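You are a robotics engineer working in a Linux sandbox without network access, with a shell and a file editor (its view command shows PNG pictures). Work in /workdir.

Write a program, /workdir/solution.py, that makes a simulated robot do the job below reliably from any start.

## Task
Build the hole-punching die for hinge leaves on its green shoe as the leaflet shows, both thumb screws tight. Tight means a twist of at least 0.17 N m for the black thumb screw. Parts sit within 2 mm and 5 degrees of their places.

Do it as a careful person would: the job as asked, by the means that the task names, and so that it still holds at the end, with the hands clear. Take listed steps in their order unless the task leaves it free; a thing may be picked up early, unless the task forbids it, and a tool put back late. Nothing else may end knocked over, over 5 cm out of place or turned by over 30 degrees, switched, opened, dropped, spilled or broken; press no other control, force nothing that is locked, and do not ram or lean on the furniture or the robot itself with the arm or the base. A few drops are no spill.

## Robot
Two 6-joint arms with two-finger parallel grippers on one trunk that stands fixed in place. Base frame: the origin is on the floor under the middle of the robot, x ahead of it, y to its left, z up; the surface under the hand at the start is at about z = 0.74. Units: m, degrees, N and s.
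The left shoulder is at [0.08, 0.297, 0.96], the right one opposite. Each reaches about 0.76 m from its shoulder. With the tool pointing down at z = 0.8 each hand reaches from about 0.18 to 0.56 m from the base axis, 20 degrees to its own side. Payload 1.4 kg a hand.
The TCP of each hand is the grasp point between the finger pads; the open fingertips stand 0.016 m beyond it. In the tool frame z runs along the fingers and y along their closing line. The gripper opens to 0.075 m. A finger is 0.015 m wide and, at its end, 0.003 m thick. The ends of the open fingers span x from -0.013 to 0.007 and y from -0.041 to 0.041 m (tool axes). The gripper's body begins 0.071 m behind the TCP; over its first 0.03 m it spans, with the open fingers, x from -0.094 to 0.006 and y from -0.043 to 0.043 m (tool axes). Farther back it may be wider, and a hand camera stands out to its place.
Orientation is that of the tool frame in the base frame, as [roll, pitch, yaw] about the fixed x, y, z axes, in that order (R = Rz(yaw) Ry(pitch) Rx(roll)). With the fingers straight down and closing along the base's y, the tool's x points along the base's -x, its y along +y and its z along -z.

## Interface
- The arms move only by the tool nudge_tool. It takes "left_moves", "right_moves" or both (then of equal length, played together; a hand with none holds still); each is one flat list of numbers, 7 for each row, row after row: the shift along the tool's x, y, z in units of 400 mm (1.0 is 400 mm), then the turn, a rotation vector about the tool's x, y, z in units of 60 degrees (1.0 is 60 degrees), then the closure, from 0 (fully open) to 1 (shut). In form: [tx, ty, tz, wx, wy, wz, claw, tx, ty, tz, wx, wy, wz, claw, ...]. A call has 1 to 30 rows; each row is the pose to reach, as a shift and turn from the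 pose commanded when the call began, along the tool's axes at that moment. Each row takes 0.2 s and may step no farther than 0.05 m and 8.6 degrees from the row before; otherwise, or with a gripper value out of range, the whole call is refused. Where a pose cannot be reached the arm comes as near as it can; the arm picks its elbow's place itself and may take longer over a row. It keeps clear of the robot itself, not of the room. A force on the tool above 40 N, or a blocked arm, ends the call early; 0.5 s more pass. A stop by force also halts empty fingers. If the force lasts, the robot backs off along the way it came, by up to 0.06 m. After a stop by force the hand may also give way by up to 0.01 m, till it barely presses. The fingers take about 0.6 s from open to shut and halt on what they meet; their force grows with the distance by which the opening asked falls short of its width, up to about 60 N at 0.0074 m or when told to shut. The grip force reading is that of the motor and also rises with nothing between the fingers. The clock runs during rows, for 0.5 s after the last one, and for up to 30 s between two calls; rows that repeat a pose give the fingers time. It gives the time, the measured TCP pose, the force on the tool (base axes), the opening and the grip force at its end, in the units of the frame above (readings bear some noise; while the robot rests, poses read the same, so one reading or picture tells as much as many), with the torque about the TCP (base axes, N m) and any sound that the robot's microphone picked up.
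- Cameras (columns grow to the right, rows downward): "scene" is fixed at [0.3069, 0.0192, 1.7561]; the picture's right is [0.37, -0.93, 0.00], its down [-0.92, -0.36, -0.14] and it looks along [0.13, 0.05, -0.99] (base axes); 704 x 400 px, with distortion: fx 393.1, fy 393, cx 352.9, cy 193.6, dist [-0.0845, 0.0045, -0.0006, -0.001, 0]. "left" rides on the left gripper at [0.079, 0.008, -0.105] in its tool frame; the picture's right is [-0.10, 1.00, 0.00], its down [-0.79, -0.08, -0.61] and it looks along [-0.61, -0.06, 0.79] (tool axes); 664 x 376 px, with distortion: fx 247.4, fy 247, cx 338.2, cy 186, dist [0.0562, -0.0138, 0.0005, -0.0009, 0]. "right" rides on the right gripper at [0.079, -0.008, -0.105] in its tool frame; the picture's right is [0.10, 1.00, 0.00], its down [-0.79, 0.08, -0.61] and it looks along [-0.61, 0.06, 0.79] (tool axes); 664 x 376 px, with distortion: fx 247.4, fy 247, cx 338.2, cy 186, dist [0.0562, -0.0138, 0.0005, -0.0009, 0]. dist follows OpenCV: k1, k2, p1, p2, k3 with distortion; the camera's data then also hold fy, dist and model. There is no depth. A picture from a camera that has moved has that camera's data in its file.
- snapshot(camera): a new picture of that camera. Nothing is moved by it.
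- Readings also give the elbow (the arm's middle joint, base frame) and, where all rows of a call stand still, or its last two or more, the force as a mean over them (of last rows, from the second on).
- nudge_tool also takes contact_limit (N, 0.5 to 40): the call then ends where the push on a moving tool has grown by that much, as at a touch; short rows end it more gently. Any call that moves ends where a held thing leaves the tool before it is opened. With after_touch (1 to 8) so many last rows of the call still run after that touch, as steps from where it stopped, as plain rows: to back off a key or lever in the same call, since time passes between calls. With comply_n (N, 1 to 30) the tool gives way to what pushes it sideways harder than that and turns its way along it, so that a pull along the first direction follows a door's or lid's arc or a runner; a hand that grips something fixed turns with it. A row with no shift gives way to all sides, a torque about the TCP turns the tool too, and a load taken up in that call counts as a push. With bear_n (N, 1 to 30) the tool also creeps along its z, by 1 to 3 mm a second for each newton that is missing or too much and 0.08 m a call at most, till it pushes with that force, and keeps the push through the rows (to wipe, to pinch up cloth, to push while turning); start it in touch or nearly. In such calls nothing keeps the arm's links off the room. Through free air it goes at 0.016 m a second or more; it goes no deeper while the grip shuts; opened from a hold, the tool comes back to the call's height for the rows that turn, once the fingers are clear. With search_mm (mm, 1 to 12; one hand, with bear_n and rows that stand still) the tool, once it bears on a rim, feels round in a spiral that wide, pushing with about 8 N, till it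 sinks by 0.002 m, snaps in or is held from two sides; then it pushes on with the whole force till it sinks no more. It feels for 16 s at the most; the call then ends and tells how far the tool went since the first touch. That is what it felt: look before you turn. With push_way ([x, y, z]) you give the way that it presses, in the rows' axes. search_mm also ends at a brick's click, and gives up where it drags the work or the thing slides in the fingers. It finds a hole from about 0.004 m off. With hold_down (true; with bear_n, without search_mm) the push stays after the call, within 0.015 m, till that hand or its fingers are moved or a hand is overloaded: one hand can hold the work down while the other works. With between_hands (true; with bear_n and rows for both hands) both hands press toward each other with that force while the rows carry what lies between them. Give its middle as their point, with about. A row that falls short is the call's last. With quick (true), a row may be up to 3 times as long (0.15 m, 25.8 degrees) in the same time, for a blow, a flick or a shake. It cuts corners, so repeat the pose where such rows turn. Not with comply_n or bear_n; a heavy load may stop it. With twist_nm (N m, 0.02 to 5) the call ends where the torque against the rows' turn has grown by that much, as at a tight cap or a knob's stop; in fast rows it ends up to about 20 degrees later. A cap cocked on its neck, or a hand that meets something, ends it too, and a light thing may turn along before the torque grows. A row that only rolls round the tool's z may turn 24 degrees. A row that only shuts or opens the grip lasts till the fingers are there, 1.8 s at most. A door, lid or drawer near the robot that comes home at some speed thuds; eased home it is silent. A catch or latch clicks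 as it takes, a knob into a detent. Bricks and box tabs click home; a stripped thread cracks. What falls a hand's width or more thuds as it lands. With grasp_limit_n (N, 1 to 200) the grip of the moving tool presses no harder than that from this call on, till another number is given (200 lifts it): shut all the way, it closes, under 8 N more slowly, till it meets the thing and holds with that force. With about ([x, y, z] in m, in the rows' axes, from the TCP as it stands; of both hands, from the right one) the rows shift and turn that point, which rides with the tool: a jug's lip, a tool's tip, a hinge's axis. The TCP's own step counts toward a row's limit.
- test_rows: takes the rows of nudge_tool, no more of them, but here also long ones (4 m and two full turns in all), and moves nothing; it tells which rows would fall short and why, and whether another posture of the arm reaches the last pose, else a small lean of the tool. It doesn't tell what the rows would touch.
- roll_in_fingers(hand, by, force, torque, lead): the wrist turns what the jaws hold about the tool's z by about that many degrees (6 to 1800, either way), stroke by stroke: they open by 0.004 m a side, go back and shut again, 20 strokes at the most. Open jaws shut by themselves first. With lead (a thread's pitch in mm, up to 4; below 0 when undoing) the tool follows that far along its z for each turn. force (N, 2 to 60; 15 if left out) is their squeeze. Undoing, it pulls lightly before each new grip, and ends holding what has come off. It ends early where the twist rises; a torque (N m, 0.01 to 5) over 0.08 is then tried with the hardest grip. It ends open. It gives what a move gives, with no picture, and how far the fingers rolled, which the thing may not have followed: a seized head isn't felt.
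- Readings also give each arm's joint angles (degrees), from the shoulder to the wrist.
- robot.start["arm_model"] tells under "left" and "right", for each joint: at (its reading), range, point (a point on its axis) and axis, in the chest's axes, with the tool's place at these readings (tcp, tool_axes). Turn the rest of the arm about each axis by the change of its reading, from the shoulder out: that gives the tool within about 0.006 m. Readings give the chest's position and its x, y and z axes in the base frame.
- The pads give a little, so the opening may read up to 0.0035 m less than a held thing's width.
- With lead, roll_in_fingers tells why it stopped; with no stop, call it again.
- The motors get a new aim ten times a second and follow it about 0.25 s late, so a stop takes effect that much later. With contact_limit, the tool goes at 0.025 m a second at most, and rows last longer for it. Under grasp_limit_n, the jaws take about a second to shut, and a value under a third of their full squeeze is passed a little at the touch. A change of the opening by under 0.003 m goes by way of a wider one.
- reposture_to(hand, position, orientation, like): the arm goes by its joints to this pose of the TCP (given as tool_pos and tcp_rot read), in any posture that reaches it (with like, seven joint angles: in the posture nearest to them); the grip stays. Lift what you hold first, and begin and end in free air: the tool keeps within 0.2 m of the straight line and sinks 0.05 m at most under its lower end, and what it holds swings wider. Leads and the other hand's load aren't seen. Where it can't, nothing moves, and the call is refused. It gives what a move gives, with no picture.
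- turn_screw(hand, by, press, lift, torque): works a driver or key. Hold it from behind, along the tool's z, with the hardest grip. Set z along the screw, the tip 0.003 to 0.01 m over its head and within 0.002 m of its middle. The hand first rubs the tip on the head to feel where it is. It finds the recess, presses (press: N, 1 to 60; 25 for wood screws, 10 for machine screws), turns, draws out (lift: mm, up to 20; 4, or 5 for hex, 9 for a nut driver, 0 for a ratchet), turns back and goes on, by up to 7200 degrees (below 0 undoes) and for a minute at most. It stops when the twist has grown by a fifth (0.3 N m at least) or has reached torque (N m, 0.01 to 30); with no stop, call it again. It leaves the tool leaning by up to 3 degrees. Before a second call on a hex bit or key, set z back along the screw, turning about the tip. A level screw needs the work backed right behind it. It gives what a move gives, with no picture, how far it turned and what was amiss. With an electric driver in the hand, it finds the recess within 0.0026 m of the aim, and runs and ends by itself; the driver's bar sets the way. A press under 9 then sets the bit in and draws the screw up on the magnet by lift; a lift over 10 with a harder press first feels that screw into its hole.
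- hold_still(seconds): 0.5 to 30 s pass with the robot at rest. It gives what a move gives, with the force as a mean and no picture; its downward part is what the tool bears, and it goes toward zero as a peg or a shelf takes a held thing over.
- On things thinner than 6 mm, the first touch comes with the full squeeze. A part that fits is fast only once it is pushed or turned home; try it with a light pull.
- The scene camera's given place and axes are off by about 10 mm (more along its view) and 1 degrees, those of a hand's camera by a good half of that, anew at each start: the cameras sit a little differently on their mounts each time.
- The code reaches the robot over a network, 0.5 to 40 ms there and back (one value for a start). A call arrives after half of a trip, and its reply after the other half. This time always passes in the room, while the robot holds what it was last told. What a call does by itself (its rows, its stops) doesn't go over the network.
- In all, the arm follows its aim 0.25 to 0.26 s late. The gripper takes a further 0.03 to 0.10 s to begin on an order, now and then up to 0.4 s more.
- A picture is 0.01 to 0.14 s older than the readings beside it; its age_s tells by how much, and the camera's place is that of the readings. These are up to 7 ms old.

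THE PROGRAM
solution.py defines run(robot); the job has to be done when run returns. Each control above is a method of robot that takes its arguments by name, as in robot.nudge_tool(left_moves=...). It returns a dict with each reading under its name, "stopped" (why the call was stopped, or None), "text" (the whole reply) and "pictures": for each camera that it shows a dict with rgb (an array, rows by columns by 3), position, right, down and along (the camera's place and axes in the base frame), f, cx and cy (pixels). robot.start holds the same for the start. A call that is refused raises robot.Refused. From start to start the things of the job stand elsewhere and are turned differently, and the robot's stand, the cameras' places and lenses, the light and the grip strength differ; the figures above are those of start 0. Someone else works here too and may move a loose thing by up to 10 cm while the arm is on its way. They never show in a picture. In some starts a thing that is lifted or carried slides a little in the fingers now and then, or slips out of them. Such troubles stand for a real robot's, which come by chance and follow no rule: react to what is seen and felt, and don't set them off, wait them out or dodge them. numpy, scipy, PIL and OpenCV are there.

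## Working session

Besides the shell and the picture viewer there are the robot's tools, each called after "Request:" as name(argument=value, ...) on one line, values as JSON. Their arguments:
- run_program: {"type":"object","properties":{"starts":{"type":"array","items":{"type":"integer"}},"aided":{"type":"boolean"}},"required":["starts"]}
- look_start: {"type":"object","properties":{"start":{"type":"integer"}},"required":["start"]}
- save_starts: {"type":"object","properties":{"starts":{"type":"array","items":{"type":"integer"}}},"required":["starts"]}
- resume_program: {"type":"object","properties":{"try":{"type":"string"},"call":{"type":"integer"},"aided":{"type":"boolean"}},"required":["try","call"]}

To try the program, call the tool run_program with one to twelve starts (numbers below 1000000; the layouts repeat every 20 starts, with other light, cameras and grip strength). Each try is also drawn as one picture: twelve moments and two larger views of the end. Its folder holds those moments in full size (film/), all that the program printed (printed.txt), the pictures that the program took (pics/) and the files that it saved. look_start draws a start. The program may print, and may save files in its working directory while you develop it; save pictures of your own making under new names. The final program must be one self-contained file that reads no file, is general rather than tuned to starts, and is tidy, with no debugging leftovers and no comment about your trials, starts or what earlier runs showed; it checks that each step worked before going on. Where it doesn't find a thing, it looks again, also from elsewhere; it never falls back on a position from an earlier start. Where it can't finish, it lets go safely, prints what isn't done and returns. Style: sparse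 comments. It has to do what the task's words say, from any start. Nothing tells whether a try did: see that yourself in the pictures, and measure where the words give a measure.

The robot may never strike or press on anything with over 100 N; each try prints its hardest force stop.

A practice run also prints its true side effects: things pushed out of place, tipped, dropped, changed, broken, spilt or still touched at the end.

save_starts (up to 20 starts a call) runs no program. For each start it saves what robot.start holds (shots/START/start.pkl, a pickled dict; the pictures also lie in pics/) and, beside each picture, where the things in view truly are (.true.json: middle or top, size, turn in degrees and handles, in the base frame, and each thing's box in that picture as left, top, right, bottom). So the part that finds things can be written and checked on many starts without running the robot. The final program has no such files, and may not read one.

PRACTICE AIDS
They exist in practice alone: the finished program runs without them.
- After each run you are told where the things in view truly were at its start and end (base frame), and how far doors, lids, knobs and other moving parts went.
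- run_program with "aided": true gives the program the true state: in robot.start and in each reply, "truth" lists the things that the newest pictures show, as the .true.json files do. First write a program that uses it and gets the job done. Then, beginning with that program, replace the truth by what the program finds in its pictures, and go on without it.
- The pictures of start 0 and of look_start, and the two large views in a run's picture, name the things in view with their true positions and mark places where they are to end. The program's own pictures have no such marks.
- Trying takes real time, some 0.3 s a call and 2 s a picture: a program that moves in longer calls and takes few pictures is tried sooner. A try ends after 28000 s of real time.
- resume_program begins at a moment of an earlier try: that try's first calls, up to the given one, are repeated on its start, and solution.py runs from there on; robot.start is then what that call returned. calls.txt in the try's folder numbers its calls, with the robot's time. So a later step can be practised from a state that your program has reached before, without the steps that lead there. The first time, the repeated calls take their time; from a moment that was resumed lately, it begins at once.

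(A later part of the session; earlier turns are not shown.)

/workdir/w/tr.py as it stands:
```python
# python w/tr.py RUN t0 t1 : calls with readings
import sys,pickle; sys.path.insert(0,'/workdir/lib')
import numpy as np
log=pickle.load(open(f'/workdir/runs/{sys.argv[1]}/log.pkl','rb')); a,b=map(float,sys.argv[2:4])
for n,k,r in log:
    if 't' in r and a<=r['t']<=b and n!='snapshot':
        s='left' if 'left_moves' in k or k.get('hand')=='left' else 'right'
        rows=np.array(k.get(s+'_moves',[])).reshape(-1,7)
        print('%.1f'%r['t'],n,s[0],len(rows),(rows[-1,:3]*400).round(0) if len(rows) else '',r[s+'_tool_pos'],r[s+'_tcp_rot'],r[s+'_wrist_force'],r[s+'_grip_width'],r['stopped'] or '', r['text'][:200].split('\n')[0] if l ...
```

```bash
cd /workdir; cat runs/031_start91/out.txt | cut -c1-200; python w/tr.py 031_start91 0 45 | cut -c1-170; awk '/checkpoint screw at 46/{f=1} f' runs/031_start80/out.txt | cut -c1-150 | head -120
```

```text
  22 mount [0.91 0.91 0.91 0.91 0.91 0.91 0.91 0.91 0.91] [ 0.3 -1.0 -5.1]
Stopped: the hand has met something. Not done: the dowel at 46 mm, the dowel at -46 mm, the die plate at 0 mm, the bush at 0 mm, the bush at 26 mm, the bush at -26 mm, the pillar at 72 mm, the pillar 
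TRUTH pi(30,283,3) do(30,199,3) sp(-164,-39,-22) pi(30,223,3) do(30,154,3) sp(98,-62,-22) diP(-79,-279,-4) bu(-198,-157,-23) pu(-112,103,-46) bu(-66,133,-23) pu(-46,392,-46) bu(-189,-43,-23) pu(-173,-
END t=41 cpu=3 real=51 mem=131
0.0 start r 0  [0.3059, -0.1335, 0.9608] [-179.9, 0.5, -179.4] [-0.1, 1.0, 0.0] 0.0752  
1.6 reposture_to l 0  [0.2764, 0.4012, 0.9807] [179.4, 0.8, -167.5] [1.7, 1.1, 1.7] 0.075  
2.9 reposture_to r 0  [0.2757, -0.402, 0.9806] [-179.1, 0.4, 167.8] [2.3, -1.0, 0.9] 0.0752  
4.6 nudge_tool l 6 [  4. -30.  29.] [0.2698, 0.3689, 0.9496] [-179.9, -12.1, -175.2] [0.2, -0.4, -0.3] 0.075  
7.3 nudge_tool l 11 [-191.   -7.  -21.] [0.4605, 0.3784, 0.9311] [-179.9, 0.3, 179.7] [-2.2, -0.1, -0.4] 0.075  
10.5 nudge_tool l 13 [  49. -180.  -21.] [0.4129, 0.1992, 0.9535] [-179.3, 0.9, -140.4] [-0.3, 0.0, -0.2] 0.075  
13.6 nudge_tool l 12 [ 23. -86.  20.] [0.4498, 0.1188, 0.933] [-179.9, 0.4, 159.8] [0.3, 0.0, -0.1] 0.075  
16.4 nudge_tool l 11 [118.  65. -20.] [0.3615, 0.2203, 0.9532] [179.6, 0.6, 120.2] [-0.4, 0.3, -0.5] 0.075  
19.3 nudge_tool l 12 [ -74. -114.    0.] [0.3004, 0.0996, 0.9524] [-179.9, -11.8, 159.9] [-0.5, 1.1, -0.6] 0.075  
22.0 nudge_tool l 11 [135. 275.  -3.] [0.2727, 0.401, 0.9818] [179.8, 0.2, -169.3] [1.1, 0.6, 1.2] 0.075  
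24.7 nudge_tool r 6 [ 4. 30. 29.] [0.2686, -0.3697, 0.9496] [179.9, -12.4, 175.0] [-2.6, 1.5, -0.9] 0.0752  
27.4 nudge_tool r 11 [-191.    7.  -22.] [0.4616, -0.3799, 0.9344] [180.0, 0.4, -179.5] [-0.7, -0.7, -0.5] 0.0752  
30.6 nudge_tool r 13 [ 50. 181. -20.] [0.4125, -0.1957, 0.9524] [179.0, 0.3, 140.5] [1.0, 1.0, 0.2] 0.0752  
33.6 nudge_tool r 12 [21. 86. 19.] [0.4731, -0.1081, 0.9305] [179.6, 6.5, -160.0] [-1.4, -0.6, -1.2] 0.0752  
34.7 nudge_tool r 3 [-25.   2.   3.] [0.4789, -0.1048, 0.9373] [179.6, 8.5, -160.0] [-3.3, -1.0, -2.0] 0.0752  
36.8 nudge_tool l 8 [-0.  0. -0.] [0.2719, 0.4014, 0.9814] [179.8, 0.6, -170.0] [0.1, 0.4, 0.5] 0.075  
41.1 nudge_tool r 18 [ 283. -205.  -84.] [0.2704, -0.3998, 0.9827] [-179.7, 0.9, 169.8] [0.5, 0.7, 0.4] 0.0752  
[checkpoint screw at 46 mm: call 545 t=895.5 cpu=115]
 896 TAKE screw [0.355 0.171 0.741] lean 0.3 arm 0 cost 2.72 0.42 tilt 22.73
 902    look [0.82] screw [0.354 0.171 0.741] lean 0.3
 906    lower [ 0.8  0.6  0.0]
 906    look [0.71] screw [0.354 0.171 0.741] lean 0.4
 907    grip 24.40
 910 TROUBLE  stopped in row 8 (left hand): the held thing left the tool; the commanded pose is now the measured one
 910 TROUBLE  the screw is not where it should be
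 910 SEEK [screw] [ 0.358  0.172  0.750] 4
 944   tried screw [ 0.355  0.172  0.760] 0.15 0.75 True
 944  found screw [0.355 0.172 0.741] lean 0.1 0.75
 944 TAKE screw [0.355 0.172 0.74 ] lean 0.0 arm 0 cost 3.19 0.51 tilt 22.50
 957    look [0.84] screw [0.356 0.172 0.74 ] lean 0.3
 961    lower [-0.1 -0.0  0.3]
 961    look [0.76] screw [0.355 0.172 0.741] lean 0.4
 962    grip 23.40
 965    look [0.76] foot [ 8.7 -0.1 33.2] axis [21.6 -0.2] sd [0.3 0.1 0.4]
 965  PUT cost 0.77 True foot [ 8.7 -0.1 33.2] axis [21.6 -0.2] sd [0.3 0.1 0.4]
 980    look [0.68 0.88] foot [ 9.8 -0.  32. ] axis [22.  -0.3] sd [0.2 0.1 0.3]
 984    landed [-2.1  0.8  0.0] 1.67 aim [ 0.0  0.0  0.0] trim [ 0.1 -0.1  0.0]
 986    landed [-0.1 -0.4  0.0] 2.20 aim [ 0.0  0.0  0.0] trim [ 0.9 -0.4  0.0]
 988    pressed [-2.4 -1.0  0.0] 15.76 [-0.9  0.9  2.0]
 991    pushed [ 0.5  1.3  0.3] [ 2.7 -3.1  7.9]
 992    look [0.75 -1.00] foot [ 9.3 -0.  32.5] axis [21.7 -0.3] sd [0.5 0.2 0.4]
 992    seen [ 0.7  0.1  0.0] 15.23
 995    look [0.80 0.74] screw [ 0.499 -0.023  0.818] lean 0.9
 995    left at [-0.1  0.3 -0.1] 0.94
[checkpoint screw at -46 mm: call 596 t=995.1 cpu=126]
 995 SWING 0 7.54 12 15.00
1000    look [0.80] screw [0.499 0.069 0.818] lean 1.5
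1004    lower [ 0.5  0.3  0.2]
1018    look [0.29] screw [0.5   0.068 0.819] lean 1.1
1018    look [0.33] screw [0.497 0.077 0.817] lean 2.2
1022 TROUBLE  the fingers missed the screw
1022 SWING 0 8.56 12 15.00
1026    look [0.34] screw [0.495 0.078 0.818] lean 2.1
1029    lower [ 0.1  1.8  9.4]
1032    lower [ 2.5 -0.7  9.2]
1036    lower [ 0.8 -2.7  7.4]
1039    lower [-0.2 -2.7  7.6]
1042    lower [ 0.5 -1.8  7.8]
1045    lower [ 1.9 -2.4  7.9]
1047 TROUBLE  the hand does not get down to the part
1047 SWING 0 9.81 12 15.00
1050    look [0.40] screw [0.498 0.077 0.819] lean 1.5
1054    lower [ 1.4  0.9  9.7]
1057    lower [-0.7 -1.4  8.2]
1060    lower [ 1.1 -1.5  9.2]
1063    lower [-0.1 -2.2  8.7]
1066    lower [ 0.2 -2.0  8.6]
1069    lower [ 0.4 -2.0  8.7]
1071 TROUBLE  the hand does not get down to the part
1071 SWING 0 10.47 12 15.00
1074    look [0.36] screw [0.498 0.078 0.82 ] lean 1.6
1078    lower [ 1.0 -0.2  0.6]
1093    look [0.19] screw [0.498 0.077 0.82 ] lean 1.6
1093    look [0.32] screw [0.497 0.077 0.817] lean 2.0
1096 TROUBLE  the fingers missed the screw
1096 SWING 0 10.57 12 15.00
1100    look [0.28] screw [0.497 0.077 0.817] lean 2.4
1100    look [0.30] screw [0.494 0.075 0.816] lean 3.7
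1102 TROUBLE  the screw is not where it should be
[checkpoint screw at 46 mm: call 647 t=1102.4 cpu=133]
1132 DROPPED IN? screw [0.499 0.068 0.817] lean 0.6 0.22
1132 SEEK [screw] [ 0.492  0.076  0.750] 4
1173 SEEK [screw] [ 0.470  0.000  0.740] 2
1194 SEEK [screw] [ 0.470  0.210  0.740] 2
1212 SEEK [screw] [ 0.660  0.000  0.740] 2
1232 SEEK [screw] [ 0.660  0.210  0.740] 2
1244 SEEK [screw] [ 0.270  0.000  0.740] 2
1272 SEEK [screw] [ 0.270  0.210  0.740] 2
1294 SEEK [screw] [ 0.470 -0.210  0.740] 2
1310 SEEK [screw] [ 0.660 -0.210  0.740] 2
1322 SEEK [screw] [ 0.470  0.420  0.740] 2
1334 SEEK [screw] [ 0.270 -0.210  0.740] 2
1359 SEEK [screw] [ 0.660  0.420  0.740] 2
1375 SEEK [screw] [ 0.270  0.420  0.740] 2
1389 SEEK [screw] [ 0.470 -0.420  0.740] 2
1403 SEEK [screw] [ 0.660 -0.420  0.740] 2
1416 SEEK [screw] [ 0.270 -0.420  0.740] 2
1430 SEEK [screw] [ 0.527  0.065  0.837] 3
1465   tried screw [ 0.527  0.065  0.838] 12.19 0.46 True
1465  found screw [0.529 0.065 0.819] lean 9.3 0.50
1465 TAKE screw [0.529 0.065 0.819] lean 9.3 arm 0 cost 2.51 0.55 tilt 24.23
1474    look [0.76] screw [0.528 0.065 0.819] lean 9.1
1478    lower [ 1.1 -2.5  2.3]
1482    lower [ 0.1 -1.8  0.7]
1482    look [0.62] screw [0.528 0.065 0.819] lean 8.5
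1483    grip 23.70
1486 TROUBLE  the hand has met something
1486  PUT cost 8.20 True foot [11.7  0.  40.1] axis [15.8 -0. ] sd [0.8 0.2 0.5]
1490 TROUBLE  the hand has met something
1490  PUT cost 12.61 [ 0.481  0.281  0.748] foot [11.7  0.  40.1] axis [15.8 -0. ] sd [0.8 0.2 0.5]
1509    look [0.66 0.49] foot [ 5.9 -0.  42.6] axis [ 6.9 -0.1] sd [0.4 0.2 0.3]
1512    landed [-8.3  4.6 -0.0] -23.66 aim [ 0.0  0.0  0.0] trim [ 0.9 -0.2  0.0]
1514    look [0.58 0.40] foot [ 4.4 -0.  42.6] axis [ 4.  -0.1] sd [0.4 0.2 0.3]
1514    seen [-7.9  4.8 -0.0] -26.25
1517    landed [-8.2  4.6 -0.0] -23.68 aim [ 0.0 -0.2  0.0] trim [ 0.9 -0.2  0.0]
1518    look [0.59 0.39] foot [ 3.4 -0.1 42.6] axis [ 2.2 -0.3] sd [0.3 0.2 0.3]
1518    seen [-8.0  5.2 -0.0] -26.16
1522    landed [-7.8  4.9 -0.0] -23.63 aim [ 0.0 -0.2  0.0] trim [ 0.9 -0.2  0.0]
1523    look [0.56 0.35] foot [ 2.8 -0.2 42.6] axis [ 1.3 -0.5] sd [0.4 0.2 0.3]
1523    seen [-7.9  5.3 -0.0] -26.12
1526    landed [-7.8  4.8 -0.0] -23.58 aim [ 0.0 -0.2  0.0] trim [ 0.9 -0.2  0.0]
1528 TROUBLE  the screw does not go in
1528  PUT cost 12.27 [ 0.481  0.379  0.748] foot [ 2.8 -0.2 42.6] axis [ 1.3 -0.5] sd [0.4 0.2 0.3]
1540 TROUBLE  the hand has met something
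1540  PUT cost 13.07 [ 0.429  0.364  0.748] foot [ 2.8 -0.2 42.6] axis [ 1.3 -0.5] sd [0.4 0.2 0.3]
1557    look [0.76 0.70] foot [ 1.2 -0.2 43.1] axis [-0.7 -0.4] sd [0.2 0.2 0.3]
1560    landed [ 2.1 -0.8 -0.0] -0.43 aim [ 0.0  0.0  0.0] trim [ 0.9 -0.2  0.0]
1563    landed [ 1.2  0.6 -0.0] 3.12 aim [ 0.0  0.0  0.0] trim [ 0.1  0.1  0.0]
1564    pressed [-0.9  0.4 -0.0] 7.48 [-0.1  0.4  3.4]
1568    pushed [-0.8  1.8 -1.0] [-1.3  0.5 12.0]
1569    look [0.77 0.61] foot [ 0.2 -0.2 43.3] axis [-2.2 -0.3] sd [0.5 0.2 0.3]
1569    seen [-0.6  1.6 -0.0] 15.13
1572    look [0.76 0.73] screw [0.429 0.366 0.748] lean 1.8
1572 TAKE screw [0.429 0.365 0.749] lean 1.6 arm 0 cost 3.25 0.32 tilt 16.42
1585    look [0.81] screw [0.428 0.366 0.749] lean 2.1
1588    lower [ 1.0  1.1  1.5]
1592    lower [ 0.1 -0.3 -0.6]
```

View /workdir/runs/031_start80/film.png

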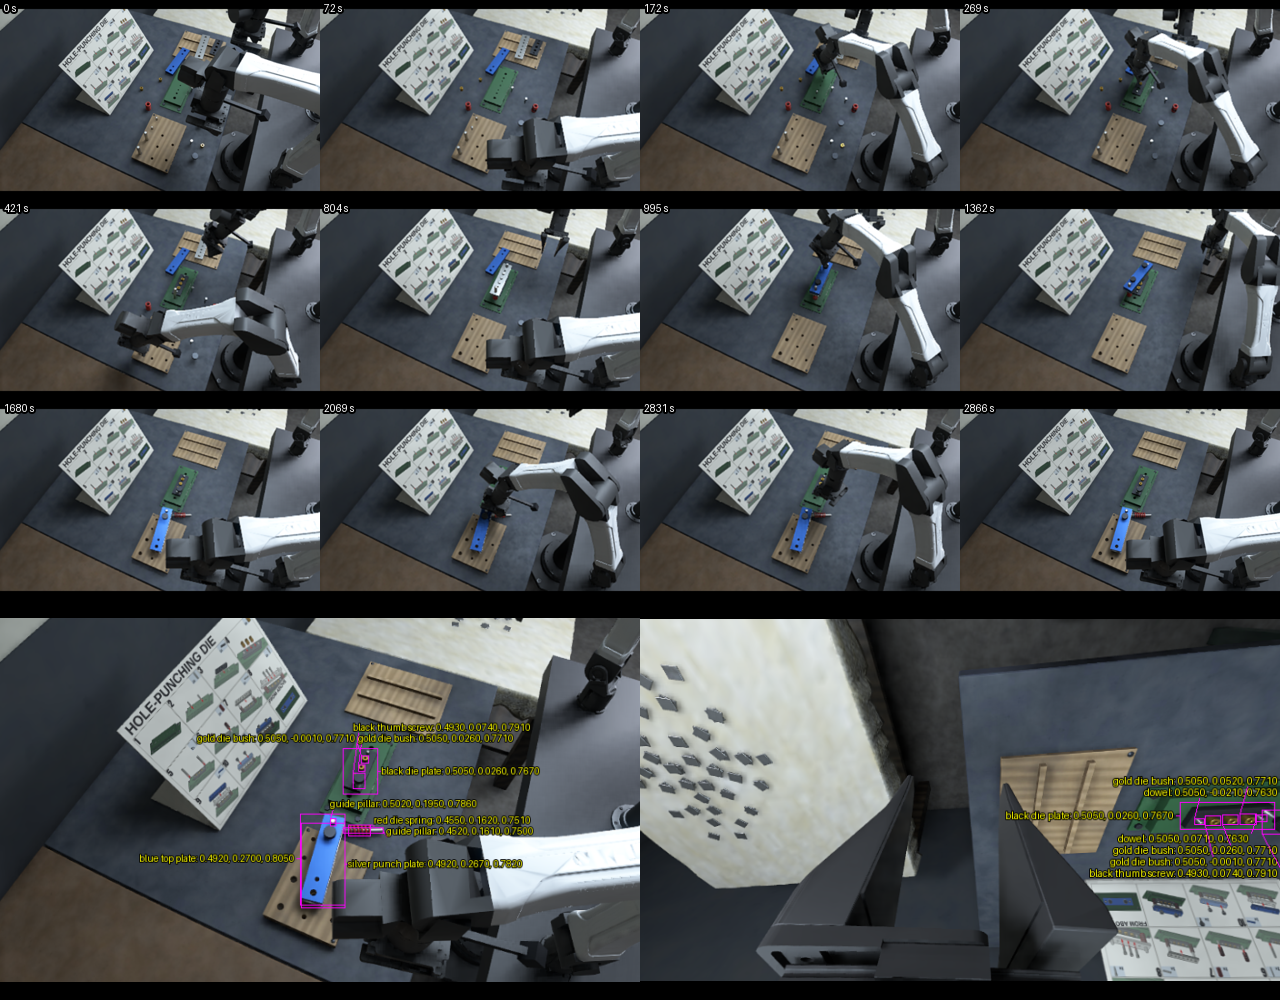

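```bash
cd /workdir && wc -l src/*.py && python w/tr.py 031_start80 985 1060 | cut -c1-260
```

```text
   385 src/a_geo.py
   422 src/b_see.py
   335 src/c_arm.py
   265 src/d_find.py
   264 src/e_plan.py
   900 src/f_job.py
  2571 total
986.5 nudge_tool l 12 [-1. -0.  1.] [0.5016, -0.0246, 0.8689] [-179.2, 23.5, 168.9] [-1.1, 1.3, 1.0] 0.0234  
988.0 nudge_tool l 5 [17.  5. 13.] [0.4991, -0.0253, 0.8543] [-179.7, 22.6, 168.9] [-0.5, 1.1, 2.2] 0.0234  
989.1 nudge_tool l 3 [-22.  -1. -21.] [0.501, -0.0235, 0.8559] [-179.1, 23.7, 169.0] [5.8, -5.5, 2.6] 0.0234  
990.6 nudge_tool l 5 [31.  9. 22.] [0.5005, -0.023, 0.8539] [-179.1, 23.6, 168.9] [3.5, -4.1, 8.3] 0.0234  
991.8 nudge_tool l 3 [-26.  -8. -24.] [0.5013, -0.0231, 0.8556] [-179.1, 23.8, 169.0] [-1.8, 0.5, 0.1] 0.0234  
993.2 nudge_tool l 2 [0. 0. 0.] [0.5013, -0.0229, 0.8557] [-179.2, 23.8, 168.9] [1.3, -0.8, 0.6] 0.0328  
995.1 nudge_tool l 6 [-14.   1. -32.] [0.5015, -0.0224, 0.8932] [-179.2, 24.0, 169.0] [-2.4, 0.4, -0.6] 0.0328  
1000.2 nudge_tool l 19 [22. 84. -2.] [0.4967, 0.0642, 0.882] [-178.5, 15.6, -151.0] [3.3, -1.6, 0.4] 0.0387  
1003.6 nudge_tool l 13 [ 4.  1. 19.] [0.498, 0.0648, 0.863] [-178.2, 15.5, -150.9] [1.8, -1.9, 0.7] 0.0387  
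1005.7 nudge_tool l 8 [-6.  3. -8.] [0.4913, 0.0704, 0.8627] [-179.1, 15.0, 179.2] [4.8, -3.0, 1.7] 0.0387  
1007.9 nudge_tool l 8 [-1.  3.  1.] [0.4934, 0.069, 0.8618] [-179.0, 16.2, 148.9] [3.3, -3.0, 0.5] 0.0387  
1010.0 nudge_tool l 8 [ 9.  3. 16.] [0.4984, 0.0767, 0.8628] [-179.9, 16.4, 119.5] [-5.1, 2.6, 0.0] 0.0387  
1012.2 nudge_tool l 8 [-1.  3.  1.] [0.5081, 0.0808, 0.8636] [178.1, 15.9, 90.5] [-6.2, 3.6, -0.6] 0.0388  
1018.4 nudge_tool l 28 [-15.  -6.  -5.] [0.4977, 0.0635, 0.8648] [-178.5, 15.6, -151.1] [-0.7, 0.0, -0.4] 0.0387  
1021.4 nudge_tool l 2 [0. 0. 0.] [0.4963, 0.0627, 0.8632] [-178.4, 15.2, -151.2] [1.0, 0.1, 0.0] 0.0001  
1022.5 nudge_tool l 2 [0. 0. 0.] [0.4961, 0.0628, 0.8632] [-178.5, 15.2, -151.2] [1.0, -0.2, 0.2] 0.0382  
1025.8 nudge_tool l 11 [-13.  -0. -18.] [0.5025, 0.0664, 0.8809] [-178.9, 15.6, -151.3] [1.4, -1.1, -0.3] 0.0382  
1029.3 nudge_tool l 13 [ 4.  1. 18.] [0.5045, 0.0707, 0.8743] [-178.0, 15.9, -150.8] [-4.5, 2.4, -0.1] 0.0382  
1032.5 nudge_tool l 13 [ 0. -0.  0.] [0.5069, 0.0681, 0.8742] [-177.6, 16.0, -150.5] [4.3, -2.0, 5.0] 0.0377  
1035.7 nudge_tool l 13 [ 0. -0.  0.] [0.5052, 0.0661, 0.8725] [-177.7, 15.8, -150.7] [-1.0, 0.3, 5.1] 0.0377  
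1038.8 nudge_tool l 13 [0. 0. 0.] [0.5041, 0.0661, 0.8726] [-177.6, 15.5, -150.9] [-3.4, 2.1, 1.1] 0.0381  
1042.0 nudge_tool l 13 [0. 0. 0.] [0.5047, 0.0669, 0.8728] [-177.8, 15.7, -150.8] [-2.1, 0.6, 5.1] 0.0378  
1045.1 nudge_tool l 13 [-0.  0.  0.] [0.5061, 0.0662, 0.8729] [-177.6, 15.9, -150.4] [-1.9, 0.5, 3.7] 0.0379  
1046.8 nudge_tool l 5 [ -7.  -3. -23.] [0.507, 0.0655, 0.8914] [-177.1, 16.1, -150.4] [-5.0, 3.5, -1.0] 0.0379  
1050.2 nudge_tool l 11 [2. 3. 4.] [0.504, 0.0695, 0.8827] [-178.7, 15.4, -140.9] [1.5, -1.1, 0.0] 0.0379  
1053.5 nudge_tool l 13 [ 5.  0. 18.] [0.5054, 0.0694, 0.8752] [-177.5, 15.3, -140.7] [3.7, -1.1, 5.4] 0.0382  
1056.7 nudge_tool l 13 [ 0. -0.  0.] [0.5033, 0.0671, 0.8737] [-177.8, 15.3, -140.8] [-5.0, 2.8, 0.0] 0.0381  
1059.8 nudge_tool l 13 [ 0. -0.  0.] [0.505, 0.0669, 0.8747] [-177.8, 15.6, -140.9] [-1.0, 0.3, 5.7] 0.0377  
```

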